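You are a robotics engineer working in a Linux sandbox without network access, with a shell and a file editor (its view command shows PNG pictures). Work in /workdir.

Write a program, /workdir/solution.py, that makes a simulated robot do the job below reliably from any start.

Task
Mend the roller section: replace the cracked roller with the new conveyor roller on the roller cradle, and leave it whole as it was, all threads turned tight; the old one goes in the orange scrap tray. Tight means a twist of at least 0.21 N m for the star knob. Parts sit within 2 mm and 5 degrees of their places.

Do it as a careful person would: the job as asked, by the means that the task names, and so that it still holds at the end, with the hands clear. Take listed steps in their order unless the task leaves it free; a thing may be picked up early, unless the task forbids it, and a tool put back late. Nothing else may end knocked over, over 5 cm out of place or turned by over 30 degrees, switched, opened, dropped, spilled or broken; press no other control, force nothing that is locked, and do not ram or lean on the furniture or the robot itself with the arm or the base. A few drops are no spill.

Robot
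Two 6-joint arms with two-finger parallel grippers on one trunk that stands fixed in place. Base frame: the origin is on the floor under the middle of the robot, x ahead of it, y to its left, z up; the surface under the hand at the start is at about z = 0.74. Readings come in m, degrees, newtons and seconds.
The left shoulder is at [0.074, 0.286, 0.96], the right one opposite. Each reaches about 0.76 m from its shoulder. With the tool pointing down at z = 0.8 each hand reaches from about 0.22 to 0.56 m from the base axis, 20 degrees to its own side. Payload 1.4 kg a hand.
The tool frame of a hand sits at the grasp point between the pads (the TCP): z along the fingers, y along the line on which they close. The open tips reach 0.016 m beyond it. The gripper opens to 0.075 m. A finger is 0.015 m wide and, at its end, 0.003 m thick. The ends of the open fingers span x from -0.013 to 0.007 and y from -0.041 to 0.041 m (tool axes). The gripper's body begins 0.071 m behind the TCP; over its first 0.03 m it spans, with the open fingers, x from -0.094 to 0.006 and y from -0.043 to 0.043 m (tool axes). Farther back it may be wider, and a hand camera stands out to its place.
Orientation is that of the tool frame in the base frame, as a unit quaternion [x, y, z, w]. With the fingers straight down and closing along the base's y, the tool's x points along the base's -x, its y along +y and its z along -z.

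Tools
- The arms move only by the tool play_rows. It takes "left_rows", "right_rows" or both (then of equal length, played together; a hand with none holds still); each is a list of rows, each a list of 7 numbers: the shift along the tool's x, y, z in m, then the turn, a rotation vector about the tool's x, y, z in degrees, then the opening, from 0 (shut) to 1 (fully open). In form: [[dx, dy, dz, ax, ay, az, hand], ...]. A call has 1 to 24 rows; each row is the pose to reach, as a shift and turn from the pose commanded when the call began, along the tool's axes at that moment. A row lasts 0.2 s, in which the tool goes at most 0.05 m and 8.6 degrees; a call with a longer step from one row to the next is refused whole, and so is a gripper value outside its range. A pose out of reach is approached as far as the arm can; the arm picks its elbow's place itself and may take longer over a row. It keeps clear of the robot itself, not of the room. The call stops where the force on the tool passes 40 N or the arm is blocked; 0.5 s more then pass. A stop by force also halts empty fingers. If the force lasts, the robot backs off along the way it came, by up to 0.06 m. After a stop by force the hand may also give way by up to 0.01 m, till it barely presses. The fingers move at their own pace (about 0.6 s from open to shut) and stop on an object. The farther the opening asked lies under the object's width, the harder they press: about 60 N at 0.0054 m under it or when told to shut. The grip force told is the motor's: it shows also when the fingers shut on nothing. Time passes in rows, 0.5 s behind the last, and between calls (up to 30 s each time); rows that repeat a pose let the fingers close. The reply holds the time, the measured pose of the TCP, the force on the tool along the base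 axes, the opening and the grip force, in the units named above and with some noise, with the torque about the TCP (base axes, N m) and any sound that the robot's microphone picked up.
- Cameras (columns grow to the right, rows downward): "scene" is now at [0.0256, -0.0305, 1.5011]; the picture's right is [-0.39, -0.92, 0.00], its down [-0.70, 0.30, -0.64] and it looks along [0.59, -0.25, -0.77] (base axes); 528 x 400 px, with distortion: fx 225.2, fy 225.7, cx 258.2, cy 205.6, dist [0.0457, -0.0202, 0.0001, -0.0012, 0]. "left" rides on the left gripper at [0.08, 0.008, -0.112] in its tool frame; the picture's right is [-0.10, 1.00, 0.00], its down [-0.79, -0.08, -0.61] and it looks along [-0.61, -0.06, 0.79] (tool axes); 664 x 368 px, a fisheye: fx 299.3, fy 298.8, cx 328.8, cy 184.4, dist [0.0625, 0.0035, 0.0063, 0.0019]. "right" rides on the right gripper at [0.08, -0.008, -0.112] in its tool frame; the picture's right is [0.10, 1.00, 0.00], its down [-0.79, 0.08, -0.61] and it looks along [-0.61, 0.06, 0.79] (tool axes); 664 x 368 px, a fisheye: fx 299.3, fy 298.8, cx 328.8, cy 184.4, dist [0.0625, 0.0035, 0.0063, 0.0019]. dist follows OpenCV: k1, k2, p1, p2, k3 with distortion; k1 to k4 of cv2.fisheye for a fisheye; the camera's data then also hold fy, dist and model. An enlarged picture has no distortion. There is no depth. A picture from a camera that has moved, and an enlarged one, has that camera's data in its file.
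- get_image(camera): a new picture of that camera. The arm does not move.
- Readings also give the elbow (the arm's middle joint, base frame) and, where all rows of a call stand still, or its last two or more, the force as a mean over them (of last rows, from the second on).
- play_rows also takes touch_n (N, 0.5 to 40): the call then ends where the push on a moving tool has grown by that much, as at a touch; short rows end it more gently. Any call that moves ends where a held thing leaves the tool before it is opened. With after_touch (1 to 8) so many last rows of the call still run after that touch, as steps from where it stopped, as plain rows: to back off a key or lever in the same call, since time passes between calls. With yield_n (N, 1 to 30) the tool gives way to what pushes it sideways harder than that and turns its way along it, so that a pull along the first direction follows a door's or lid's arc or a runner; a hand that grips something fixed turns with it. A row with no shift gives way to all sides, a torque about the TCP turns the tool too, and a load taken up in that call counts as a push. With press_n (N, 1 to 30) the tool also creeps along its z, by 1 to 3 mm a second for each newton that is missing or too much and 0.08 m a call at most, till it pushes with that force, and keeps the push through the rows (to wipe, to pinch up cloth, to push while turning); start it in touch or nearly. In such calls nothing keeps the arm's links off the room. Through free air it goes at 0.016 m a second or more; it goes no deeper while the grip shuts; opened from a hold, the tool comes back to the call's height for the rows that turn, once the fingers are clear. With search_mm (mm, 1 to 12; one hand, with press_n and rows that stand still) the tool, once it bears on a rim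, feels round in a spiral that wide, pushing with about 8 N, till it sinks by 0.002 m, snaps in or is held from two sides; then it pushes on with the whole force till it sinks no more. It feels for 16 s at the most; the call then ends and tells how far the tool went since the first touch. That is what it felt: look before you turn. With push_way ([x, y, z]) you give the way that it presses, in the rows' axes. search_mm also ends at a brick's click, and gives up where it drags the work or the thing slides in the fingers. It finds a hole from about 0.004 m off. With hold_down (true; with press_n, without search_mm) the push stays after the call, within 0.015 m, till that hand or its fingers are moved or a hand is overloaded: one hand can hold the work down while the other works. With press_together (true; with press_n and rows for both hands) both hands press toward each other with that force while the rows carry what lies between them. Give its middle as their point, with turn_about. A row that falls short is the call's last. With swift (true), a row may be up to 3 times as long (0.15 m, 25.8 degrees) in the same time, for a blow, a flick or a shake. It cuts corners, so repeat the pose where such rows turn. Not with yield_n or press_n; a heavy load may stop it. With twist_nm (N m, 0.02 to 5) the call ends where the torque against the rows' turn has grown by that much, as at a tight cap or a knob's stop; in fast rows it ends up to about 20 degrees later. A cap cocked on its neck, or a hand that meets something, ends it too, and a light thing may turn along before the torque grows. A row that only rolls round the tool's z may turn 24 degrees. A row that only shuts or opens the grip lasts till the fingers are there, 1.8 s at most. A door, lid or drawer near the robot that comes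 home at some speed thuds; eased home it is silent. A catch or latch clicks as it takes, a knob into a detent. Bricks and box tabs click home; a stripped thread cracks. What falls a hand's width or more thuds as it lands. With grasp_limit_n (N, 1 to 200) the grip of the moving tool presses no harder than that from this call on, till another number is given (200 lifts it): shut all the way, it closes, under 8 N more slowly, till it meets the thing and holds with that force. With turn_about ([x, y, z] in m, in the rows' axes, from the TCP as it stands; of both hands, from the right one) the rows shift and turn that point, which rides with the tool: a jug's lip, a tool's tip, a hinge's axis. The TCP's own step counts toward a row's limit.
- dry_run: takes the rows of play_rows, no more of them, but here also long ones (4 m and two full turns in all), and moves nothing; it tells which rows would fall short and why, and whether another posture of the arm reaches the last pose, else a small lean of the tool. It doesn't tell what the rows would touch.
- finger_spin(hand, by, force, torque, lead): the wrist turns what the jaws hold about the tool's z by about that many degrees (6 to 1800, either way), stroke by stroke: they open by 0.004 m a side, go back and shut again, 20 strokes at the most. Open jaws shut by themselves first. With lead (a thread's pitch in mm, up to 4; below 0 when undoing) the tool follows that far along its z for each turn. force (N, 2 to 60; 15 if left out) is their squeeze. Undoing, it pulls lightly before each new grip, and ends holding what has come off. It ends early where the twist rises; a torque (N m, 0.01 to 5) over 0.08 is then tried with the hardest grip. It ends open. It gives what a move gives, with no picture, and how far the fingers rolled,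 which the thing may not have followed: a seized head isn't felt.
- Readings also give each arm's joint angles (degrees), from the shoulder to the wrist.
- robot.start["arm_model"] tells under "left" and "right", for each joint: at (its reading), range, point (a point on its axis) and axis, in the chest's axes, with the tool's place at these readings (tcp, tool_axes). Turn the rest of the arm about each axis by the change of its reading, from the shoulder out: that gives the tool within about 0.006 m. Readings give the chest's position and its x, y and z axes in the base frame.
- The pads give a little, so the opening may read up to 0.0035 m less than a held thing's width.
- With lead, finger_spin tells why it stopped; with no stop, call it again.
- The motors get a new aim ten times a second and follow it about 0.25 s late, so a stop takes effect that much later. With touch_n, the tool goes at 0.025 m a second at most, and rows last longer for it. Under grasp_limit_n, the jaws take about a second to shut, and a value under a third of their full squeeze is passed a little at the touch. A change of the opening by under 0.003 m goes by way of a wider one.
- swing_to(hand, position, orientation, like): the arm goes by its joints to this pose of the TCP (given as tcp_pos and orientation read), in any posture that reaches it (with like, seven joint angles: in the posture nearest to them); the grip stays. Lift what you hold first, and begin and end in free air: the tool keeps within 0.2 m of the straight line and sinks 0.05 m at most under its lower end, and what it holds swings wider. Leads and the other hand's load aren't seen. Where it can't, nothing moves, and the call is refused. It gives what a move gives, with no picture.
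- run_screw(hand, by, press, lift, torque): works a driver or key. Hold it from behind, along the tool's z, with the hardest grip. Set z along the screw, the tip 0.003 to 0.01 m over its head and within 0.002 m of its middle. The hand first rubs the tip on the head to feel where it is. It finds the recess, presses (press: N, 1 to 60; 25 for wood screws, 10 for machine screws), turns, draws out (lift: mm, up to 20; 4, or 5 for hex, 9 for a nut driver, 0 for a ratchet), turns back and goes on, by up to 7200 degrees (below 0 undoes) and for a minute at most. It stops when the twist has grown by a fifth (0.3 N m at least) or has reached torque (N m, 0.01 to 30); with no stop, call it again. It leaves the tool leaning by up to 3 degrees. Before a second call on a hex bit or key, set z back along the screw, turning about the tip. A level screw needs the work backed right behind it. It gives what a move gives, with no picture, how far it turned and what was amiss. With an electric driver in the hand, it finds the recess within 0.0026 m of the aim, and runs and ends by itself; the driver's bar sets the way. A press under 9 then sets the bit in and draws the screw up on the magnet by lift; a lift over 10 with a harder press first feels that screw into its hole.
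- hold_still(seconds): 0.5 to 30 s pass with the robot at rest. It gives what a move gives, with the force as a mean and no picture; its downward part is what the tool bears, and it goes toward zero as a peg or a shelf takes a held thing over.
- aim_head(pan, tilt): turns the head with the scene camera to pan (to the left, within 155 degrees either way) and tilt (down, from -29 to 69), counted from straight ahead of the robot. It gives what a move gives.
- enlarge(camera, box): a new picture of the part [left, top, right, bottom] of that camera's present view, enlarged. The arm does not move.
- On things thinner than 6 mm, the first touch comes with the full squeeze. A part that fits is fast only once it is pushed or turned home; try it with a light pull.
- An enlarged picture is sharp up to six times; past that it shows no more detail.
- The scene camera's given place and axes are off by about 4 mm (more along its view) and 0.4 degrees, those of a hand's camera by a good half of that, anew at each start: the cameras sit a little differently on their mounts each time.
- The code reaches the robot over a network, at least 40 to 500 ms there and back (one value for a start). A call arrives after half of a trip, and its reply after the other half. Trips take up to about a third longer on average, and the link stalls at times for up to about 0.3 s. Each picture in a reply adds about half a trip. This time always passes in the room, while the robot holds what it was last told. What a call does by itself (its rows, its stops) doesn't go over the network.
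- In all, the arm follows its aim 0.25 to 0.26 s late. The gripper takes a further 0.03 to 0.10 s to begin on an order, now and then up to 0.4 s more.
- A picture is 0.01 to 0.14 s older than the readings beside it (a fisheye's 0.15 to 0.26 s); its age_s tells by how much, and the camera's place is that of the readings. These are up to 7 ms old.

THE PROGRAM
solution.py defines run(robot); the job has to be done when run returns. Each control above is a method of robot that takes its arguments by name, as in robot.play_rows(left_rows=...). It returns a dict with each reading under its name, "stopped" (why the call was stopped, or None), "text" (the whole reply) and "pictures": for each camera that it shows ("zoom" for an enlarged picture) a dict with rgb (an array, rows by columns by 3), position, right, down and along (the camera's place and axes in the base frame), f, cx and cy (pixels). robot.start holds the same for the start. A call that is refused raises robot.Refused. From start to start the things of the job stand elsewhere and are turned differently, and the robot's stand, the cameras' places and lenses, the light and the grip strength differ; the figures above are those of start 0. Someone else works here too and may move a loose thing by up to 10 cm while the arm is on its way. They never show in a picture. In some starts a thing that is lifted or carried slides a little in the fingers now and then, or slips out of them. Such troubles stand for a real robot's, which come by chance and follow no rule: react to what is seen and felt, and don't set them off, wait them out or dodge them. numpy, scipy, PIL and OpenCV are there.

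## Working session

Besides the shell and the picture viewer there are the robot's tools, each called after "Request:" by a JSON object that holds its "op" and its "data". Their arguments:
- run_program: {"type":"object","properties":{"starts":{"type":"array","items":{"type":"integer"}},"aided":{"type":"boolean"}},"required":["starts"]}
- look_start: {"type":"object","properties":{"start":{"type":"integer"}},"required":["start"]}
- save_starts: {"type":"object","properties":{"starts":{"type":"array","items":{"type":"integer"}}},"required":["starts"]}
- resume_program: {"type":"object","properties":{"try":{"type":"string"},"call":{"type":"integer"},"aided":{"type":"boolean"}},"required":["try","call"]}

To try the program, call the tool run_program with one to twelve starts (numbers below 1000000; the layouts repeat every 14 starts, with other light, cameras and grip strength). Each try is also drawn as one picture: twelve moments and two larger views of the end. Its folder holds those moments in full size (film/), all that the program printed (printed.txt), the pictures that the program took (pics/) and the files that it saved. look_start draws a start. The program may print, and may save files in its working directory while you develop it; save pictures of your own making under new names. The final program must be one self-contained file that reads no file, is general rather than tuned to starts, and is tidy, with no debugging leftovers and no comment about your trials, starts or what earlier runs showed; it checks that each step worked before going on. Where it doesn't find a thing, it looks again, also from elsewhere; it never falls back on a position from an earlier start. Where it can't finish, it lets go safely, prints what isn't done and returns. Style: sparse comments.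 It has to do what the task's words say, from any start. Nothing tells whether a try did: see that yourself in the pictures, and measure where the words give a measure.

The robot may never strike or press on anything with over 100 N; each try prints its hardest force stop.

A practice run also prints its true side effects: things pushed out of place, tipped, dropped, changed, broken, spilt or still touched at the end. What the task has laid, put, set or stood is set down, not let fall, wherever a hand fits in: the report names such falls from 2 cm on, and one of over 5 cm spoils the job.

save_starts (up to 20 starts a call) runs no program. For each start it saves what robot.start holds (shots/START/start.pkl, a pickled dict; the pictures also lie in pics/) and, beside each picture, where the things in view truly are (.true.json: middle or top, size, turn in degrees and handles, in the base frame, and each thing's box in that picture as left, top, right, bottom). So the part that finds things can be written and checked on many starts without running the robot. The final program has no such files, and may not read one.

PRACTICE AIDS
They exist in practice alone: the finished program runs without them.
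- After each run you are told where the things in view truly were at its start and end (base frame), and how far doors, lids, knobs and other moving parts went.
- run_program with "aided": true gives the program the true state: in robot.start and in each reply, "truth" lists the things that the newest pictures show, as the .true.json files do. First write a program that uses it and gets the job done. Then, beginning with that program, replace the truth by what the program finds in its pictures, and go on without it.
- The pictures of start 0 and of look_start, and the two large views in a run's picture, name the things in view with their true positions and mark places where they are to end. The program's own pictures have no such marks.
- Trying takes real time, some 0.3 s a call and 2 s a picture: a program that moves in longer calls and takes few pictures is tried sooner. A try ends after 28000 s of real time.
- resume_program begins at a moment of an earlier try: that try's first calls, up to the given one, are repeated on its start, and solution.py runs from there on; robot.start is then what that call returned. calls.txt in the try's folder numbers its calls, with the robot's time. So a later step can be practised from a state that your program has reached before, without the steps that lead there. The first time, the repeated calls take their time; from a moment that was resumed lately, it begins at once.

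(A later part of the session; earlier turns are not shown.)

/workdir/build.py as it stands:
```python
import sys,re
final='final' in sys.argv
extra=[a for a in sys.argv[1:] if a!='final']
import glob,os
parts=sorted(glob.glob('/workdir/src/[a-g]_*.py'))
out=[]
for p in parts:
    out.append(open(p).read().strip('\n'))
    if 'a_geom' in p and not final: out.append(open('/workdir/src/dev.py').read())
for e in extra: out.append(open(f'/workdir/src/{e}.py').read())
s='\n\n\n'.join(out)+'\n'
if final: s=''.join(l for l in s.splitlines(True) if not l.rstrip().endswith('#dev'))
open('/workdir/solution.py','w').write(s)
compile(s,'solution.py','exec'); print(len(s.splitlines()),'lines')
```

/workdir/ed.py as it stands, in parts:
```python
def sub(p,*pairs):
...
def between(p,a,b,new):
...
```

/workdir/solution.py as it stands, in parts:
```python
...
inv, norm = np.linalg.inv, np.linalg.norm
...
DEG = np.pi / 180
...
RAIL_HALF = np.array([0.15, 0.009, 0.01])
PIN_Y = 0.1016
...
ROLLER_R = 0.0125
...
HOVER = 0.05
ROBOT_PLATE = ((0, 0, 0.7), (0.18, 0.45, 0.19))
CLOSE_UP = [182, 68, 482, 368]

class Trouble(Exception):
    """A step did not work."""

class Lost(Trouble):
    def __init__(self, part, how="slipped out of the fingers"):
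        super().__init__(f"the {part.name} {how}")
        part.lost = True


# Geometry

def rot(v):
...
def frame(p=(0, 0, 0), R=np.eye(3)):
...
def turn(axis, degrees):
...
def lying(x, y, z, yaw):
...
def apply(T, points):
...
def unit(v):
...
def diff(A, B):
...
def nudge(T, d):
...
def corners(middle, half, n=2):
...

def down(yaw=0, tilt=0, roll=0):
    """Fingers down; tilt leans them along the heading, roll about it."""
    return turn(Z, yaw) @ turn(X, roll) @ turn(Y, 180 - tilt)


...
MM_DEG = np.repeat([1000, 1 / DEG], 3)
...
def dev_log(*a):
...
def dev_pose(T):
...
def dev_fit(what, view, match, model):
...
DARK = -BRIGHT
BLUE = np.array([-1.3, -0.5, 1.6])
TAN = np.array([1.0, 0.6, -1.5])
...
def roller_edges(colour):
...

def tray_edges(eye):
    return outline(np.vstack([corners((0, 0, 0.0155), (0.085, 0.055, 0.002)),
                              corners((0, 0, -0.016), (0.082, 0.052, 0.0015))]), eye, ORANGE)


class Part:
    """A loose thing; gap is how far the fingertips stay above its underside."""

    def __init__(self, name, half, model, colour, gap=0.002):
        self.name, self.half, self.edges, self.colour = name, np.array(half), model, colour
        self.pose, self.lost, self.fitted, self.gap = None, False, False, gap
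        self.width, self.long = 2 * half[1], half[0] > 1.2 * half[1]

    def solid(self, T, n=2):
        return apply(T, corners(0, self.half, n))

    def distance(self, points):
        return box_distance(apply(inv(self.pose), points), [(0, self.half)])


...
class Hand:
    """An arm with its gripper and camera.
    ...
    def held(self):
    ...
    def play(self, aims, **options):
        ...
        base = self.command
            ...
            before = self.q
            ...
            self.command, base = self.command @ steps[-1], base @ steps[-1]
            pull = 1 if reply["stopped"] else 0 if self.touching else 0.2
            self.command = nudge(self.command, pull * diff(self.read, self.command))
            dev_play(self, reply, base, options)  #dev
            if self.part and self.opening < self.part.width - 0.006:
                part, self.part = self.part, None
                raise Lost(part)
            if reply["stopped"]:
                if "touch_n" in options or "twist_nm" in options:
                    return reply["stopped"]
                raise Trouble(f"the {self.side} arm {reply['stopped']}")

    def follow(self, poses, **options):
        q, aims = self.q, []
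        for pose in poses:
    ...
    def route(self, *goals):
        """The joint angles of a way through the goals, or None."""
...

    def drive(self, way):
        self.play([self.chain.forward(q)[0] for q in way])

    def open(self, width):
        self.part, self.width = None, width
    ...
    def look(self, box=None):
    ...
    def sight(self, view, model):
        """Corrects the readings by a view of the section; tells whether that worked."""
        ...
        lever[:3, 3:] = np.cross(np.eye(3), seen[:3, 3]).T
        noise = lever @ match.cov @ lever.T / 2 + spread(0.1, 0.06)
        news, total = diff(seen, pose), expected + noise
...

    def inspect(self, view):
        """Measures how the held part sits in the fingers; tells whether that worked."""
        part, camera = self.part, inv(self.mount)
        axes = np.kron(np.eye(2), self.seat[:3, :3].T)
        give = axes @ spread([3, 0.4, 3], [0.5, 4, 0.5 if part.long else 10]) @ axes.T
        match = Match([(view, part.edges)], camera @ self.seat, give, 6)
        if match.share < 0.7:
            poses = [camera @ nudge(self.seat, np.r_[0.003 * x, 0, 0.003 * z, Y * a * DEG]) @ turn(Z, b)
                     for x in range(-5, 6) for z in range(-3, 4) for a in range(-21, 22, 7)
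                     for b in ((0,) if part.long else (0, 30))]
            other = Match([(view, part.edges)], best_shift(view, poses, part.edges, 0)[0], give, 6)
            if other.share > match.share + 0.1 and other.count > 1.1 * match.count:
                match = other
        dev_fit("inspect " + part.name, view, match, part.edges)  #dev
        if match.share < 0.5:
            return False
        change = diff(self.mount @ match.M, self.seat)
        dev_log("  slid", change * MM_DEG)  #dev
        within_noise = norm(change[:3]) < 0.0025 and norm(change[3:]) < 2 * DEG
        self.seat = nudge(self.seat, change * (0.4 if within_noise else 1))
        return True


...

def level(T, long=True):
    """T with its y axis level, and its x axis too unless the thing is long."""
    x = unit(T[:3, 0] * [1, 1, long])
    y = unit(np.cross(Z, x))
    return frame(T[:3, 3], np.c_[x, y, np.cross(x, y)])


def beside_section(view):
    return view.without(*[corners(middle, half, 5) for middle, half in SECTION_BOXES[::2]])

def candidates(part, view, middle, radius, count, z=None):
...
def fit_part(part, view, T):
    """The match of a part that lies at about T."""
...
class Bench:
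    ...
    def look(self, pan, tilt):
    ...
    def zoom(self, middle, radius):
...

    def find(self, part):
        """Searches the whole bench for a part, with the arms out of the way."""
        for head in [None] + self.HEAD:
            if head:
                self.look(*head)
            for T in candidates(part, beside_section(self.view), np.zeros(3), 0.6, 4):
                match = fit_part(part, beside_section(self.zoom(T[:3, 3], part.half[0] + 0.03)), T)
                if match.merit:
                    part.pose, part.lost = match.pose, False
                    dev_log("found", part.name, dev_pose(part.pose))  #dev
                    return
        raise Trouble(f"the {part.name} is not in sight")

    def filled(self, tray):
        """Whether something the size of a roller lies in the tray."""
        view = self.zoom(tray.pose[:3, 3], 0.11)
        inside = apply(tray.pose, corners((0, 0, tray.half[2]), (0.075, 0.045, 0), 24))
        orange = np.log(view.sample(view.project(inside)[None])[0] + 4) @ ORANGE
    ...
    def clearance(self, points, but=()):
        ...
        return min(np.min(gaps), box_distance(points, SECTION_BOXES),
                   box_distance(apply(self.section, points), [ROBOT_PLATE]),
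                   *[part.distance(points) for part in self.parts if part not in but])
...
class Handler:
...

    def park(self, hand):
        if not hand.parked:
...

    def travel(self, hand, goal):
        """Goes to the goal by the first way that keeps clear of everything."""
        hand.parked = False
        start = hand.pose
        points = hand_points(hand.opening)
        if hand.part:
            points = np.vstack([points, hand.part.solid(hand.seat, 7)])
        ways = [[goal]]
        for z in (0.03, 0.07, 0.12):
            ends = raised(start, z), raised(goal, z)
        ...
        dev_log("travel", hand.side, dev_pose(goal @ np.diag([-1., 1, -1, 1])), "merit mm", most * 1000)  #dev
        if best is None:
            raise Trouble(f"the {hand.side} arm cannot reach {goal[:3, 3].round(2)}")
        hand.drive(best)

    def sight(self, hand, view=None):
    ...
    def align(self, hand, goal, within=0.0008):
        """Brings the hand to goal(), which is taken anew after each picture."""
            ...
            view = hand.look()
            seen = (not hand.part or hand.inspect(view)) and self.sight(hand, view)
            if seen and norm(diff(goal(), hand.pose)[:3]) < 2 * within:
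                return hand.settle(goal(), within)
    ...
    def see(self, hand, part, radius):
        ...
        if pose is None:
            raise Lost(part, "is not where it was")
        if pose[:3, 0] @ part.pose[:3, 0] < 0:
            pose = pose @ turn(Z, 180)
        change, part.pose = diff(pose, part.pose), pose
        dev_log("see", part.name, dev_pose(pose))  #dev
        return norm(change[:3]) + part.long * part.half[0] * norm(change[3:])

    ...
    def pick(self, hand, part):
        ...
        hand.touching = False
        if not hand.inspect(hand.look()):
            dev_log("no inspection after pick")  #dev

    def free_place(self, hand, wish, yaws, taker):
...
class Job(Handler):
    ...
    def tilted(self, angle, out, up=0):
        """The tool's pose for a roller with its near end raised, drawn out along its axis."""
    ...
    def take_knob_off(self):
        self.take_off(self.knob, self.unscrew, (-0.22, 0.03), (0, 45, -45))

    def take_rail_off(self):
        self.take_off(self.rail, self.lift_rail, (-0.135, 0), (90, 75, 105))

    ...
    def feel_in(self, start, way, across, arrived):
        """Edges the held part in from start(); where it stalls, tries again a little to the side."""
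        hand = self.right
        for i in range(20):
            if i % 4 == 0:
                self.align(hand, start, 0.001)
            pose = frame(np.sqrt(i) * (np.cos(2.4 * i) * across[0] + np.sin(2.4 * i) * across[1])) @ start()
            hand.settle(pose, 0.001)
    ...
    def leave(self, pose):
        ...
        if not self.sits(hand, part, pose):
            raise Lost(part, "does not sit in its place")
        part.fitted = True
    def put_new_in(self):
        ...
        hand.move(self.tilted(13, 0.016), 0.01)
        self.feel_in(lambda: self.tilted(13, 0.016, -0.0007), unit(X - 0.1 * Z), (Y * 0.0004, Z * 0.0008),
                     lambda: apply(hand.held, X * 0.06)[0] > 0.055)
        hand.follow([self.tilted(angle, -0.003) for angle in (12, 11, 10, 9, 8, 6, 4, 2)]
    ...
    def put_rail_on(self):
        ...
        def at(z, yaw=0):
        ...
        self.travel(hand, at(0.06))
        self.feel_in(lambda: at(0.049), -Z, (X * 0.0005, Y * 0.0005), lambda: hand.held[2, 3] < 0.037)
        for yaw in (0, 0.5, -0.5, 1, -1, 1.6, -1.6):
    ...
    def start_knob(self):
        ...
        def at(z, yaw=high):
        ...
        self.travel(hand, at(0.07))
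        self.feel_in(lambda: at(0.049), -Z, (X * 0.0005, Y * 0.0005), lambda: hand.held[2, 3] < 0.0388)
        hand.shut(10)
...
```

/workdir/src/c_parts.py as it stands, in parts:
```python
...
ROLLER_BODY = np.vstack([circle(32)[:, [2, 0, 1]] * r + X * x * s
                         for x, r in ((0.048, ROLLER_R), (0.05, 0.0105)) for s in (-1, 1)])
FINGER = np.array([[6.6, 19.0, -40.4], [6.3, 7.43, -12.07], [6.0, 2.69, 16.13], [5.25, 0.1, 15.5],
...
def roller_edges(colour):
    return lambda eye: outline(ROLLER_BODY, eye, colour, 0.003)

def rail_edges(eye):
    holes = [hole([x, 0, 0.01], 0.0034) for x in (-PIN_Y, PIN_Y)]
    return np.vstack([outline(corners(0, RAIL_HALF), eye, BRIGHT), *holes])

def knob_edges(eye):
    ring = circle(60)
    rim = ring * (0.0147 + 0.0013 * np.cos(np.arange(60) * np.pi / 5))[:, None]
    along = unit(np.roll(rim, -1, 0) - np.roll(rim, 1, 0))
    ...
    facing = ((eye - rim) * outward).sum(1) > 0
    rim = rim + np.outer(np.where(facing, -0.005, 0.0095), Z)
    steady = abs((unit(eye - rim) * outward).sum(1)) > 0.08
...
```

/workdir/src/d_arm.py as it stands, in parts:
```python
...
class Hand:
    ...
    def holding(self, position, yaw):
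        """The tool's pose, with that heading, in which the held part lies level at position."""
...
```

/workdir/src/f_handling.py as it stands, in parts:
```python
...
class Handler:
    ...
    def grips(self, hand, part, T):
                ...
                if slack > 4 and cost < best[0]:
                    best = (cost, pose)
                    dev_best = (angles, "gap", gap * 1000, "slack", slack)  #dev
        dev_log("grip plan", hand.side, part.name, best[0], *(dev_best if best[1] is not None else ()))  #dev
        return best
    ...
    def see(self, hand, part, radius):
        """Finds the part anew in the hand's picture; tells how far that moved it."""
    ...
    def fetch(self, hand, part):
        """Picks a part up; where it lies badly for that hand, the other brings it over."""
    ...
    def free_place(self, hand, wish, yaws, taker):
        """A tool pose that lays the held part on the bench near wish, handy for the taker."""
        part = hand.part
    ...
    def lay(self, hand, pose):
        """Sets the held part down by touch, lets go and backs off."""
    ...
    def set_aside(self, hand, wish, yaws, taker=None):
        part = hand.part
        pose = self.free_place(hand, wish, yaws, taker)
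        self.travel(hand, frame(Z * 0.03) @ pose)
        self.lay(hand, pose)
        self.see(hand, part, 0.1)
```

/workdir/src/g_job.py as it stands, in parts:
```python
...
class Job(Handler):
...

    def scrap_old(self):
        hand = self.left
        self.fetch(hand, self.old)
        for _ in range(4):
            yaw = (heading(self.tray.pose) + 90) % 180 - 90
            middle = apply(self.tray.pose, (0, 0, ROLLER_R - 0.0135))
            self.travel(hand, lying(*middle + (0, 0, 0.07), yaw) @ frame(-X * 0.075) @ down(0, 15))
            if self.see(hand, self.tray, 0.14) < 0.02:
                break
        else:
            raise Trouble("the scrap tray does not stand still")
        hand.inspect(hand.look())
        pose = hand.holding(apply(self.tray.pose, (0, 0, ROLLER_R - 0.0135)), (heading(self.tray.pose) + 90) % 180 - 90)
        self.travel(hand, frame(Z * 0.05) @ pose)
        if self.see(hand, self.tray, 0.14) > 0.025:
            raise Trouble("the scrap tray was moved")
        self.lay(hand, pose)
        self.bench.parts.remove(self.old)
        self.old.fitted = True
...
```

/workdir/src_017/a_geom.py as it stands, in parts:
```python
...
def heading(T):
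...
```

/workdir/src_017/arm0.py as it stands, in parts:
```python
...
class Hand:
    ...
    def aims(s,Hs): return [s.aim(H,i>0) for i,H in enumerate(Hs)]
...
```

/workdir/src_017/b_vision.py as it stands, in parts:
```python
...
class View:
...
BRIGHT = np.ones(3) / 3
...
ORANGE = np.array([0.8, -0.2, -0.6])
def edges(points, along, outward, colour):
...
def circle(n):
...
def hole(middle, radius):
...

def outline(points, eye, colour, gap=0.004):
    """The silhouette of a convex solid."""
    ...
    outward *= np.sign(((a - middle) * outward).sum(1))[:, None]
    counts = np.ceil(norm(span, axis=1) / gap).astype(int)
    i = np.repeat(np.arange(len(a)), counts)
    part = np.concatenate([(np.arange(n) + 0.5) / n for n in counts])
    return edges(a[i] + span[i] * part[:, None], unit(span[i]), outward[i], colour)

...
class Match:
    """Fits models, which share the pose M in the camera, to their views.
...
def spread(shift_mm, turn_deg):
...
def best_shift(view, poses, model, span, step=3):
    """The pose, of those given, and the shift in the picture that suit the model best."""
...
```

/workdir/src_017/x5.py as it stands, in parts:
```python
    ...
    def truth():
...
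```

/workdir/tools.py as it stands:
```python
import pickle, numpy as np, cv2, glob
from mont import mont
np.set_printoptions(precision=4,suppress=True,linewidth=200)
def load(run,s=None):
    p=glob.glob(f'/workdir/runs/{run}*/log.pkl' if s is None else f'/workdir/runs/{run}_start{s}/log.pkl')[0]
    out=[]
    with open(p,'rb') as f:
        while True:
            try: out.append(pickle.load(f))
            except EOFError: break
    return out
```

```bash
cd /workdir; cat ed.py; python3 - <<'E'
from ed import *
sub('b_vision.py','''    counts = np.ceil(norm(span, axis=1) / gap).astype(int)
    i = np.repeat(np.arange(len(a)), counts)
    part = np.concatenate([(np.arange(n) + 0.5) / n for n in counts])
    return edges(a[i] + span[i] * part[:, None], unit(span[i]), outward[i], colour)''',
'''    around = np.r_[0, np.cumsum(norm(np.cross(span, unit(a + span / 2 - eye)), axis=1))]
    part, i = np.modf(np.interp(np.arange(gap / 2, around[-1], gap), around, np.arange(len(a) + 1)))
    i = i.astype(int)
    return edges(a[i] + span[i] * part[:, None], unit(span[i]), outward[i], colour)''',
'def outline(points, eye, colour, gap=0.004):','def outline(points, eye, colour, gap=0.003):')
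sub('c_parts.py','((0.048, ROLLER_R), (0.05, 0.0105))','((0.048, 0.0123), (0.05, 0.0103))',
'outline(ROLLER_BODY, eye, colour, 0.003)','outline(ROLLER_BODY, eye, colour, 0.002)',
'''    holes = [hole([x, 0, 0.01], 0.0034) for x in (-PIN_Y, PIN_Y)]
    return np.vstack([outline(corners(0, RAIL_HALF), eye, BRIGHT), *holes])''',
'''    holes = [hole([x, 0, 0.01], r) for x, r in ((-PIN_Y, 0.0034), (0, 0.0045), (PIN_Y, 0.0034))]
    return np.vstack([outline(corners(0, RAIL_HALF - 0.00015), eye, BRIGHT), *holes])''',
'(0.0147 + 0.0013 * np.cos','(0.0147 + 0.001 * np.cos','np.where(facing, -0.005, 0.0095)','np.where(facing, -0.0045, 0.009)')
E
python3 build.py; cat > t23.py <<'E'
import sys,pickle
from tools import *
out=[]
for run in ('020','021'):
  for d in sorted(glob.glob(f'runs/{run}_start*')):
    s=int(d.split('start')[-1]); L=load(run,s)
    yc=None; truth={}; pics={}; n=0; seen=set()
    for k,kw,o in L:
        if k=='start' : continue
        if k!='note':
            n+=1
            if o['pictures']: truth[n]=o['truth']; pics[n]=(list(o['pictures'])[0],list(o['pictures'].values())[0])
            if yc is None and o['pictures']:
                ks=[t for t in o['truth'] if t['name']=='star knob']
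                if len(ks)==2: yc=round(ks[0]['centre'][1]/0.05)*0.05
            continue
        if kw!='fit': continue
        i,what,num,u,ok,M,pose,mask=o
        if what.startswith('find') and (what,num) not in seen:
            seen.add((what,num))
            ts=[t for t in truth[num] if what.split()[-1] in t['name']]
            if not ts: continue
            p=(pose@M)[:3,3]+[.515,yc,.79]; t=min(ts,key=lambda c:np.linalg.norm(c['centre']-p))
            out.append(dict(run=run,s=s,name=what[5:],cam=pics[num][0],pic=pics[num][1],M=M,pose=pose,ms=mask,true=np.array(t['centre'])-[.515,yc,.79],t=t,n=num,i=i))
pickle.dump(out,open('finds.pkl','wb')); print(len(out))
E
python3 t23.py; cat > t24.py <<'E'
import pickle,numpy as np,solution as S
from solution import *
S.dev_fit=lambda *a:None
F=pickle.load(open('finds.pkl','rb'))
def view(d):
    v=View(d['pic']); v.mask=np.unpackbits(d['ms'])[:v.mask.size].reshape(v.mask.shape).copy(); v.pose=d['pose']; return v
def tray(top,bot,r,zt=.0175):
    c=circle(16)
    pts=np.vstack([c*r+np.sign(c.round(6)+1e-9)*[h[0]-r,h[1]-r,0]+Z*z for h,z in((top,zt),(top,zt-.003),(bot,-.0175))])
    return lambda eye: outline(pts,eye,ORANGE)
def tr(label,model):
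  for cam in('zoom','left'):
    r=[]
    for d in F:
        if d['name']=='scrap tray' and d['cam']==cam and (cam=='left' or d['n']<12):
            v=view(d); T=lying(*d['true'],0); M,sh=best_shift(v,[inv(v.pose)@T],model,24,2)
            m=Match([(v,model)],frame(R=rot([-sh[1],sh[0],0]))@M,spread([8,8,5],[1.5,1.5,8]),8)
            r.append(np.r_[((v.pose@m.M)[:3,3]-d['true'])*1000,m.share*10])
    print(label,cam,len(r),np.median(r,0),np.std(r,0),end=' | ')
  print()
if __name__=='__main__':
  print([d['t'] for d in F if d['name']=='scrap tray'][0])
  tr('old',tray_edges)
  for a in(((.085,.055),(.082,.052),.01),((.087,.057),(.082,.052),.01),((.087,.057),(.085,.055),.01),((.088,.058),(.084,.054),.012),((.085,.055),(.085,.055),.008)): tr(str(a),tray(*a))
E
python3 t24.py
```

```text
def sub(p,*pairs):
    p='/workdir/src/'+p+'.py'; s=open(p).read()
    for a,b in zip(pairs[::2],pairs[1::2]):
        assert s.count(a)==1,(p,a,s.count(a)); s=s.replace(a,b)
    open(p,'w').write(s)
def between(p,a,b,new):
    p='/workdir/src/'+p+'.py'; s=open(p).read()
    i=s.index(a); j=s.index(b,i+1) if b else len(s)
    open(p,'w').write(s[:i]+new+s[j:])
1556 linesTraceback (most recent call last):
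  File "<stdin>", line 2, in <module>
  File "/workdir/ed.py", line 2, in sub
    p='/workdir/src/'+p+'.py'; s=open(p).read()
                                 ~~~~^^^
FileNotFoundError: [Errno 2] No such file or directory: '/workdir/src/b_vision.py.py'
Traceback (most recent call last):
  File "/workdir/t23.py", line 23, in <module>
    p=(pose@M)[:3,3]+[.515,yc,.79]; t=min(ts,key=lambda c:np.linalg.norm(c['centre']-p))
                                      ~~~^^^^^^^^^^^^^^^^^^^^^^^^^^^^^^^^^^^^^^^^^^^^^^^
  File "/workdir/t23.py", line 23, in <lambda>
    p=(pose@M)[:3,3]+[.515,yc,.79]; t=min(ts,key=lambda c:np.linalg.norm(c['centre']-p))
                                                                         ~^^^^^^^^^^
KeyError: 'centre'
Traceback (most recent call last):
  File "/workdir/t24.py", line 4, in <module>
    F=pickle.load(open('finds.pkl','rb'))
                  ~~~~^^^^^^^^^^^^^^^^^^
FileNotFoundError: [Errno 2] No such file or directory: 'finds.pkl'
```

```bash
cd /workdir; python3 - <<'E'
from ed import *
sub('b_vision','''    counts = np.ceil(norm(span, axis=1) / gap).astype(int)
    i = np.repeat(np.arange(len(a)), counts)
    part = np.concatenate([(np.arange(n) + 0.5) / n for n in counts])
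    return edges(a[i] + span[i] * part[:, None], unit(span[i]), outward[i], colour)''',
'''    around = np.r_[0, np.cumsum(norm(np.cross(span, unit(a + span / 2 - eye)), axis=1))]
    part, i = np.modf(np.interp(np.arange(gap / 2, around[-1], gap), around, np.arange(len(a) + 1)))
    i = i.astype(int)
    return edges(a[i] + span[i] * part[:, None], unit(span[i]), outward[i], colour)''',
'def outline(points, eye, colour, gap=0.004):','def outline(points, eye, colour, gap=0.003):')
sub('c_parts','((0.048, ROLLER_R), (0.05, 0.0105))','((0.048, 0.0123), (0.05, 0.0103))',
'outline(ROLLER_BODY, eye, colour, 0.003)','outline(ROLLER_BODY, eye, colour, 0.002)',
'''    holes = [hole([x, 0, 0.01], 0.0034) for x in (-PIN_Y, PIN_Y)]
    return np.vstack([outline(corners(0, RAIL_HALF), eye, BRIGHT), *holes])''',
'''    holes = [hole([x, 0, 0.01], r) for x, r in ((-PIN_Y, 0.0034), (0, 0.0045), (PIN_Y, 0.0034))]
    return np.vstack([outline(corners(0, RAIL_HALF - 0.00015), eye, BRIGHT), *holes])''',
'(0.0147 + 0.0013 * np.cos','(0.0147 + 0.001 * np.cos','np.where(facing, -0.005, 0.0095)','np.where(facing, -0.0045, 0.009)')
from tools import *
L=load('021',28); print([t for k,kw,o in L[:12] if k not in('note',) for t in o.get('truth',[]) if 'tray' in t['name']][0])
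E
python3 build.py; sed -i "s/ts=\[t for t in truth\[num\] if what.split()\[-1\] in t\['name'\]\]/ts=[dict(t,centre=t.get('centre') or [*t['top'][:2],.7575]) for t in truth[num] if what.split()[-1] in t['name']]/" t23.py; python3 t23.py;  python3 t24.py
```

```text
{'name': 'orange scrap tray', 'top': [0.515, 0.11, 0.744], 'size': [0.1, 0.16], 'yaw': -90.0}
1556 lines
459
{'name': 'orange scrap tray', 'top': [0.515, 0.11, 0.744], 'size': [0.1, 0.16], 'yaw': -90.0, 'centre': [0.515, 0.11, 0.7575]}
old zoom 24 [-8.7 -4.0 11.6  8.6] [1.2 0.3 1.8 0.2] | old left 46 [-2.1  0.8  0.5  9.3] [3.3 2.2 1.1 0.8] | 
((0.085, 0.055), (0.082, 0.052), 0.01) zoom 24 [-11.2  -4.8  15.0   7.8] [1.4 0.7 2.2 0.4] | ((0.085, 0.055), (0.082, 0.052), 0.01) left 46 [-2.8  0.8  1.7  9.9] [3.4 2.2 1.2 0.8] | 
((0.087, 0.057), (0.082, 0.052), 0.01) zoom 24 [-3.2 -2.6  1.8  8.5] [1.5 0.8 2.3 0.4] | ((0.087, 0.057), (0.082, 0.052), 0.01) left 46 [ 1.3  0.5 -2.8  9.8] [3.6 2.2 1.1 1.0] | 
((0.087, 0.057), (0.085, 0.055), 0.01) zoom 24 [  6.9   2.2 -11.4   7.9] [1.0 0.9 1.4 0.3] | ((0.087, 0.057), (0.085, 0.055), 0.01) left 46 [ 2.4  0.6 -2.7  9.9] [3.3 2.2 1.1 0.9] | 
((0.088, 0.058), (0.084, 0.054), 0.012) zoom 24 [ 4.8  1.0 -9.6  7.1] [0.8 0.9 1.1 0.2] | ((0.088, 0.058), (0.084, 0.054), 0.012) left 46 [ 4.0  0.4 -4.9  9.6] [3.3 2.3 1.1 1.0] | 
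((0.085, 0.055), (0.085, 0.055), 0.008) zoom 24 [ 1.8  0.9 -2.2  8.9] [1.2 0.6 1.8 0.3] | ((0.085, 0.055), (0.085, 0.055), 0.008) left 46 [-1.4  0.8  1.6 10.0] [3.7 2.2 1.3 0.8] | 
```

```bash
cd /workdir; python3 - <<'E'
from ed import *
between('c_parts','def tray_edges(eye):','class Part:','''def tray_edges(eye):
    rim = 0.008 * circle(16) + np.sign(circle(16) + 1e-9) * [0.077, 0.047, 0]
    return outline(np.vstack([rim + Z * 0.0175, rim - Z * 0.0175]), eye, ORANGE)


''')
sub('c_parts','self.pose, self.lost, self.fitted, self.gap = None, False, False, gap','self.pose, self.fitted, self.gap = None, False, gap',
'''    def distance(self, points):''','''    def seen_at(self, T):
        """Takes a new pose, without swapping the ends of the part."""
        swapped = self.pose is not None and T[:3, 0] @ self.pose[:3, 0] < 0
        self.pose = T @ turn(Z, 180 * swapped)

    def distance(self, points):''')
between('a_geom','class Lost(Trouble):','# Geometry','')
sub('a_geom','''ROBOT_PLATE = ((0, 0, 0.7), (0.18, 0.45, 0.19))
''','''SHOULDERS = np.array([(0.074, 0.286, 0.96), (0.074, -0.286, 0.96)])
ROBOT_BOXES = [((0, 0, 0.7), (0.18, 0.45, 0.19)), *[(at, (0.07, 0.07, 0.1)) for at in SHOULDERS]]
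''')
sub('d_arm','''            pull = 1 if reply["stopped"] else 0 if self.touching else 0.2
''','''            short = "out of reach" in reply["text"]
            pull = 1 if short or reply["stopped"] else 0 if self.touching else 0.2
''','''                part, self.part = self.part, None
                raise Lost(part)
''','''                part, self.part = self.part, None
                part.pose = level(self.pose @ self.seat, False)
                raise Trouble(f"the {part.name} slipped out of the fingers")
''','''                raise Trouble(f"the {self.side} arm {reply['stopped']}")
''','''                raise Trouble(f"the {self.side} arm {reply['stopped']}")
            if short and norm(diff(aims[-1], self.read)[:3]) > 0.03:
                raise Trouble(f"the {self.side} arm fell short of its goal")
''','match.cov @ lever.T / 2 +','match.cov @ lever.T +')
between('d_arm','    def inspect(self, view):',None,'''    def inspect(self, view):
        """Measures how the held part sits in the fingers, where the view shows that."""
        part, camera = self.part, inv(self.mount)
        axes = np.kron(np.eye(2), self.seat[:3, :3].T)
        give = axes @ spread([3, 0.4, 3], [0.5, 4, 0.5 if part.long else 10]) @ axes.T
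        match = Match([(view, part.edges)], camera @ self.seat, give, 6)
        if match.share < 0.85:
            poses = [camera @ nudge(self.seat, np.r_[0.003 * x, 0, 0.003 * z, Y * a * DEG]) @ turn(Z, b)
                     for x in range(-5, 6) for z in range(-3, 4) for a in range(-21, 22, 7)
                     for b in ((0,) if part.long else (0, 30))]
            other = Match([(view, part.edges)], best_shift(view, poses, part.edges, 0)[0], give, 6)
            if other.share > max(0.7, match.share + 0.1) and other.count > 1.1 * match.count:
                match = other
        dev_fit("inspect " + part.name, view, match, part.edges)  #dev
        if match.share > 0.5:
            change = diff(self.mount @ match.M, self.seat)
            dev_log("  slid", change * MM_DEG)  #dev
            within_noise = norm(change[:3]) < 0.0025 and norm(change[3:]) < 2 * DEG
            self.seat = nudge(self.seat, change * (0.4 if within_noise else 1))
''')
# level goes with the geometry
between('e_bench','def level(T, long=True):','def beside_section','')
sub('a_geom','def down(yaw=0','''def level(T, long=True):
    """T with its y axis level, and its x axis too unless the thing is long."""
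    x = unit(T[:3, 0] * [1, 1, long])
    y = unit(np.cross(Z, x))
    return frame(T[:3, 3], np.c_[x, y, np.cross(x, y)])


def down(yaw=0''')
sub('e_bench','[ROBOT_PLATE]','ROBOT_BOXES')
between('e_bench','    def find(self, part):','    def filled','''    def find(self, part):
        """Searches round the part's last place, then the whole bench, with the arms out of the way."""
        areas = [(np.zeros(3), 0.6)] if part.pose is None else [(part.pose[:3, 3], 0.15), (np.zeros(3), 0.6)]
        for head in [None] + self.HEAD:
            if head:
                self.look(*head)
            for area in areas:
                for T in candidates(part, beside_section(self.view), *area, 4):
                    if norm(apply(self.section, T[:3, 3]) - SHOULDERS, axis=1).min() > 0.75:
                        continue
                    match = fit_part(part, beside_section(self.zoom(T[:3, 3], part.half[0] + 0.03)), T)
                    if match.merit:
                        dev_log("found", part.name, dev_pose(match.pose))  #dev
                        return part.seen_at(match.pose)
        raise Trouble(f"the {part.name} is not in sight")

''')
between('f_handling','    def park(self, hand):','    def travel','''    def gate(self, hand):
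        """The pose by which a hand leaves the bench and comes back to it."""
        return inv(hand.section) @ frame((0.31, 0.38 * hand.sign, 0.96)) @ down(20 * hand.sign)

    def park(self, hand):
        if not hand.parked:
            if self.bench.fields:
                self.travel(hand, self.gate(hand))
            hand.drive(hand.route(inv(hand.section) @ frame((0.12, 0.6 * hand.sign, 0.98)) @ down(75 * hand.sign)))
            hand.parked = True

''')
sub('f_handling','''        hand.parked = False
        start = hand.pose
''','''        if hand.parked:
            hand.parked = False
            hand.drive(hand.route(self.gate(hand)))
        start = hand.pose
''','''        if best is None:
            raise Trouble(f"the {hand.side} arm cannot reach {goal[:3, 3].round(2)}")
''','','''            seen = (not hand.part or hand.inspect(view)) and self.sight(hand, view)
''','''            if hand.part:
                hand.inspect(view)
            seen = self.sight(hand, view)
''','''            raise Lost(part, "is not where it was")
        if pose[:3, 0] @ part.pose[:3, 0] < 0:
            pose = pose @ turn(Z, 180)
        change, part.pose = diff(pose, part.pose), pose
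        dev_log("see", part.name, dev_pose(pose))  #dev
''','''            raise Trouble(f"the {part.name} is not where it was")
        before = part.pose
        part.seen_at(pose)
        change = diff(part.pose, before)
        dev_log("see", part.name, dev_pose(part.pose))  #dev
''','''        if not hand.inspect(hand.look()):
            dev_log("no inspection after pick")  #dev
''','''        hand.inspect(hand.look())
''')
sub('d_arm','''    def drive(self, way):
''','''    def drive(self, way):
        if way is None:
            raise Trouble(f"the {self.side} arm has no way to its goal")
''')
sub('g_job','''raise Lost(part, "does not sit in its place")''','''raise Trouble(f"the {part.name} does not sit in its place")''',
'''        for i in range(20):
            if i % 4 == 0:
                self.align(hand, start, 0.001)
''','''        for i in range(28):
            if i % 14 == 0:
                self.align(hand, start, 0.001)
            elif i % 2 == 0:
                hand.inspect(hand.look())
''','self.tilted(13, 0.016, -0.0007)','self.tilted(13, 0.016, -0.0002)','[0] > 0.055)','[0] > 0.0545)',
'''-Z, (X * 0.0005, Y * 0.0005), lambda: hand.held[2, 3] < 0.037)''','''-Z, (X * 0.0005, Y * 0.0007), lambda: hand.held[2, 3] < 0.037)''',
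'''        self.feel_in(lambda: at(0.049), -Z, (X * 0.0005, Y * 0.0005), lambda: hand.held[2, 3] < 0.0388)''',
'''        across = turn(Z, high)[:3, :2].T * [[0.0007], [0.00045]]
        self.feel_in(lambda: at(0.049), -Z, across, lambda: hand.held[2, 3] < 0.0395)''',
'(-0.22, 0.03), (0, 45, -45)','(-0.2, -0.03), (0, 45, -45)','(-0.135, 0), (90, 75, 105)','(-0.13, 0), (90, 75, 105)')
E
python3 build.py; grep -n "Lost\|\.lost" solution.py; cat > t25.py <<'E'
from t24 import *
import time
roller = (0.06, ROLLER_R, ROLLER_R)
P={p.name:p for p in(Part("new roller", roller, roller_edges(BLUE), BLUE),Part("cracked roller", roller, roller_edges(TAN), TAN),Part("star knob", (0.016, 0.0155, 0.01), knob_edges, DARK),Part("guide rail", RAIL_HALF, rail_edges, BRIGHT, 0.005),Part("scrap tray", (0.085, 0.055, 0.0175), tray_edges, ORANGE))}
rng=np.random.default_rng(0); R={}
for d in F:
    p=P[d['name']]; T=lying(*d['true'],d['t']['yaw']+90*(d['name']=='scrap tray'))
    if norm((d['pose']@d['M'])[:3,3]-d['true'])>.03: continue
    p.pose=frame(np.r_[rng.normal(0,.005,2),0])@T
    v=view(d); m=fit_part(p,v,p.pose)
    R.setdefault((d['name'],d['cam']),[]).append(np.r_[(m.pose[:3,3]-d['true'])*1000,m.share*100,m.whole*100,m.merit>0])
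for k,v in sorted(R.items()):
    v=np.array(v); print(k,len(v),'fail',int((v[:,5]==0).sum()),'med',np.median(v[:,:5],0),'sd',v[v[:,5]>0,:3].std(0),'minshare',np.sort(v[:,3])[:3])
E
python3 t25.py
```

```text
1570 lines
('cracked roller', 'left') 78 fail 78 med [ 3.0 -1.2 11.0  5.7  4.9] sd [nan nan nan] minshare [0.0 0.8 0.9]
('cracked roller', 'right') 23 fail 23 med [ 9.1  3.3 18.9  6.5  4.9] sd [nan nan nan] minshare [0.9 1.9 1.9]
('cracked roller', 'zoom') 6 fail 6 med [  8.1 -10.8   4.3   3.8   3.8] sd [nan nan nan] minshare [0.0 0.8 3.4]
('guide rail', 'right') 60 fail 0 med [-0.7 -1.9  2.5 97.6 67.5] sd [0.9 1.2 1.8] minshare [91.9 93.8 93.8]
('guide rail', 'zoom') 16 fail 0 med [-0.5  0.1  1.9 99.6 99.6] sd [0.6 0.3 1.0] minshare [94.9 97.6 97.6]
('new roller', 'right') 49 fail 49 med [ 0.0 -0.2 -5.2  5.7  5.7] sd [nan nan nan] minshare [0.0 0.0 0.0]
('new roller', 'zoom') 41 fail 41 med [-2.9 -1.7 -0.6  3.3  3.3] sd [nan nan nan] minshare [0.0 0.0 0.0]
('scrap tray', 'left') 46 fail 1 med [-1.5  0.7  1.5 98.7 48.0] sd [3.5 2.1 1.4] minshare [46.8 65.5 67.5]
('scrap tray', 'zoom') 43 fail 0 med [ 2.2  0.9 -2.6 89.7 89.7] sd [1.3 0.7 1.9] minshare [84.0 85.2 86.9]
('star knob', 'right') 50 fail 1 med [-2.3 -0.3  2.2 96.1 96.1] sd [1.1 1.6 1.5] minshare [15.2 71.2 83.3]
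('star knob', 'zoom') 15 fail 0 med [-2.2  0.4  5.7 96.0 96.0] sd [1.3 0.6 3.7] minshare [76.5 86.0 89.7]
numpy/_core/_methods.py:222: RuntimeWarning: Degrees of freedom <= 0 for slice
  ret = _var(a, axis=axis, dtype=dtype, out=out, ddof=ddof,
numpy/_core/_methods.py:180: RuntimeWarning: invalid value encountered in divide
  arrmean = um.true_divide(arrmean, div, out=arrmean,
numpy/_core/_methods.py:211: RuntimeWarning: invalid value encountered in divide
  ret = um.true_divide(
```

```bash
cd /workdir; sed -i "s/90\*(d\['name'\]=='scrap tray')/90*(d['name']!='guide rail')/" t25.py; python3 t25.py 2>&1 | grep roller; cat > t26.py <<'E'
import sys
from tools import load
import glob,pickle,numpy as np,solution as S
from solution import *
S.dev_fit=lambda w,v,m,mo:last.__setitem__(0,m); S.dev_log=lambda *a:None; last=[0]
roller = (0.06, ROLLER_R, ROLLER_R)
P={p.name:p for p in(Part("new roller", roller, roller_edges(BLUE), BLUE),Part("cracked roller", roller, roller_edges(TAN), TAN),Part("star knob", (0.016, 0.0155, 0.01), knob_edges, DARK),Part("guide rail", RAIL_HALF, rail_edges, BRIGHT, 0.005))}
R={}
for d in sorted(glob.glob('runs/021_start*')):
    s=int(d.split('start')[-1]); L=load('021',s); H={h:Hand(type('R',(),dict(start=L[0][2])),h) for h in('left','right')}
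    n=0; pics={}; prev={}; cnt={}
    for k,kw,o in L:
        if k=='start': continue
        if k!='note':
            n+=1
            if o['pictures']: pics[n]=list(o['pictures'].items())[0]
            if kw.get('grasp_limit_n'): prev={}
            continue
        if kw=='fit' and o[1].startswith('inspect'):
            i,what,num,u,ok,M,pose,mask=o; cam,pic=pics[num]; h=H[cam]; p=P[what[8:]]
            v=View(pic); v.mask=np.unpackbits(mask)[:v.mask.size].reshape(v.mask.shape).copy()
            h.part=p; h.seat=prev.get(p.name,h.mount@M); b=h.seat; h.inspect(v); prev[p.name]=h.seat
            c=diff(h.seat,b)*S.MM_DEG; R.setdefault(p.name,[]).append(last[0].share)
            if norm(c[:3])>2.4 or norm(c[3:])>2.4: print(s,i,p.name,c,'%.2f/%d'%(last[0].share,last[0].count))
for k,v in R.items(): print(k,len(v),np.percentile(v,[0,10,25,50,90])*100)
E
python3 t26.py
```

```text
('cracked roller', 'left') 78 fail 11 med [-3.2  1.5  6.0 89.4 88.7] sd [4.6 1.7 3.1] minshare [12.1 12.2 13.6]
('cracked roller', 'right') 23 fail 0 med [-3.6 -0.7  4.6 89.6 89.6] sd [3.5 2.6 1.8] minshare [56.2 62.9 74.0]
('cracked roller', 'zoom') 6 fail 0 med [ 0.1 -0.2 -0.2 84.0 84.0] sd [2.6 0.6 4.9] minshare [64.5 75.2 80.2]
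('new roller', 'right') 49 fail 0 med [ 1.0 -0.5 -0.1 89.2 88.0] sd [3.3 2.1 2.4] minshare [69.5 71.0 72.3]
('new roller', 'zoom') 41 fail 0 med [ 0.9 -1.2 -1.9 90.0 89.3] sd [2.6 2.4 4.1] minshare [68.4 68.9 69.2]
28 37 cracked roller [ 0.3  0.0 -0.6  0.1  8.2  0.2] 0.65/30
28 38 cracked roller [0.0 0.0 0.2 0.0 3.1 0.1] 0.64/29
29 12 star knob [ 1.6 -0.0 -2.2 -0.0  1.5  1.0] 0.92/36
29 96 star knob [ 1.5 -0.1 -2.1 -0.0 -0.1  0.2] 1.00/38
30 17 star knob [ 0.3 -0.2 -1.5 -0.0  0.7 -5.0] 0.95/37
31 41 cracked roller [-3.2 -0.1 -5.9  0.1 20.2  0.1] 0.83/35
32 12 star knob [ 0.9 -0.1 -0.9 -0.0  2.2  3.2] 0.69/25
33 71 guide rail [ 2.1 -0.1 -1.6 -0.0  0.2 -0.0] 0.98/51
34 12 star knob [ 2.6  0.1 -3.4 -0.0  1.3  1.1] 0.82/33
34 78 star knob [ 1.6 -0.1 -2.5 -0.0 -0.1  0.5] 0.97/38
35 58 guide rail [-2.2 -0.1 -1.5 -0.0  0.4 -0.1] 1.00/58
35 101 star knob [ 1.3 -0.2 -2.3 -0.0 -0.6 -0.3] 1.00/40
36 14 star knob [ 0.6 -0.2 -1.7  0.0  0.3 -5.5] 0.97/38
36 93 star knob [ 1.3 -0.2 -2.3 -0.0  0.0 -0.0] 1.00/38
39 16 star knob [ 2.6  0.2 -3.6 -0.0 -0.3  0.9] 0.95/38
39 62 cracked roller [-0.2 -0.0  0.3  0.1 15.7  0.1] 0.71/30
40 12 star knob [ 2.4  0.2 -3.2 -0.0 -2.6  5.0] 1.00/38
40 52 new roller [-0.6 -0.2 -3.1  0.1 -3.7  0.2] 0.67/35
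40 75 star knob [ 1.5 -0.1 -2.2 -0.0 -0.0 -0.0] 1.00/38
41 52 new roller [-0.7 -0.1 -3.0  0.1 -3.6  0.1] 0.66/35
star knob 42 [ 65.5  92.1  94.9  98.8 100.0]
guide rail 46 [ 86.5  95.4  98.0  98.1 100.0]
cracked roller 58 [ 0.0  7.2 27.7 65.6 86.1]
new roller 33 [ 2.0 43.8 65.5 72.9 83.0]
```

```bash
cd /workdir; python3 - <<'E' 2>&1 | tail -14
exec(open('t25.py').read().split('rng=')[0])
for d in F:
    if d['name']!='cracked roller' or norm((d['pose']@d['M'])[:3,3]-d['true'])>.03: continue
    p=P[d['name']]; v=view(d); m=fit_part(p,v,d['pose']@d['M'])
    if m.share<.7: print(d['run'],d['s'],d['i'],d['cam'],'%.2f %.2f'%(m.share,m.whole),((d['pose']@d['M'])[:3,3]-d['true'])*1000,d['true']*1000)
E
```

```text
020 14 35 left 0.14 0.11 [-6.4  1.3  5.5] [ -1.0 309.0 -34.0]
020 15 42 left 0.20 0.18 [ 3.4 -2.8  0.9] [  3.0 316.0 -34.0]
020 16 36 left 0.10 0.09 [ 7.8 -2.3 -2.8] [-16.0 309.0 -34.0]
020 17 36 left 0.19 0.15 [-5.7  1.6  4.1] [ -3.0 309.0 -34.0]
020 18 35 left 0.07 0.05 [-4.0  1.1  2.1] [  0.0 310.0 -34.0]
020 19 41 left 0.18 0.17 [-3.8  0.8  1.6] [ -3.0 318.0 -34.0]
020 21 36 left 0.12 0.10 [ 1.8 -2.0 -0.5] [ -3.0 311.0 -34.0]
020 22 36 left 0.19 0.15 [-5.4  2.1  3.0] [ -3.0 310.0 -34.0]
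020 23 41 left 0.07 0.06 [-3.5  0.6  2.1] [ -1.0 314.0 -34.0]
020 24 34 left 0.06 0.05 [-3.6  0.2  3.1] [ -1.0 310.0 -34.0]
020 27 37 left 0.25 0.20 [-8.2  1.6  6.4] [  0.0 309.0 -34.0]
021 31 62 left 0.57 0.32 [-10.2   5.5   5.9] [-120.0  217.0  -38.0]
021 34 36 left 0.22 0.20 [  6.4 -21.8  18.7] [-204.0  277.0  -37.0]
```

```bash
cd /workdir; python3 - <<'E'
from ed import *
sub('f_handling','''"""A tool pose that lays the held part on the bench near wish, handy for the taker."""''','''"""A place and heading for the held part on the bench near wish, handy for the taker."""''',
'''                    best = (cost, pose)
        dev_log("free place", part.name, best[0], *([dev_pose(best[1] @ hand.seat)] if best[1] is not None else []))  #dev
''','''                    best = (cost, (places[i], yaw))
        dev_log("free place", part.name, best[0], *([best[1][0] * 1000, best[1][1]] if best[1] is not None else []))  #dev
''','''        pose = self.free_place(hand, wish, yaws, taker)
        self.travel(hand, frame(Z * 0.03) @ pose)
        self.lay(hand, pose)
''','''        place = self.free_place(hand, wish, yaws, taker)
        self.travel(hand, frame(Z * 0.03) @ hand.holding(*place))
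        hand.inspect(hand.look())
        self.lay(hand, hand.holding(*place))
''')
between('g_job','    def scrap_old(self):','        self.bench.parts.remove(self.old)','''    def scrap_old(self):
        hand = self.left

        def place():
            return apply(self.tray.pose, (0, 0, ROLLER_R - 0.0135)), (heading(self.tray.pose) + 90) % 180 - 90

        self.fetch(hand, self.old)
        for _ in range(4):
            middle, yaw = place()
            self.travel(hand, lying(*middle + Z * 0.07, yaw) @ frame(-X * 0.075) @ down(0, 15))
            if self.see(hand, self.tray, 0.14) < 0.02:
                self.travel(hand, frame(Z * 0.05) @ hand.holding(*place()))
                if self.see(hand, self.tray, 0.14) < 0.02:
                    break
        else:
            raise Trouble("the scrap tray does not stand still")
        self.lay(hand, hand.holding(*place()))
''')
E
python3 build.py
```

```text
1571 lines
```

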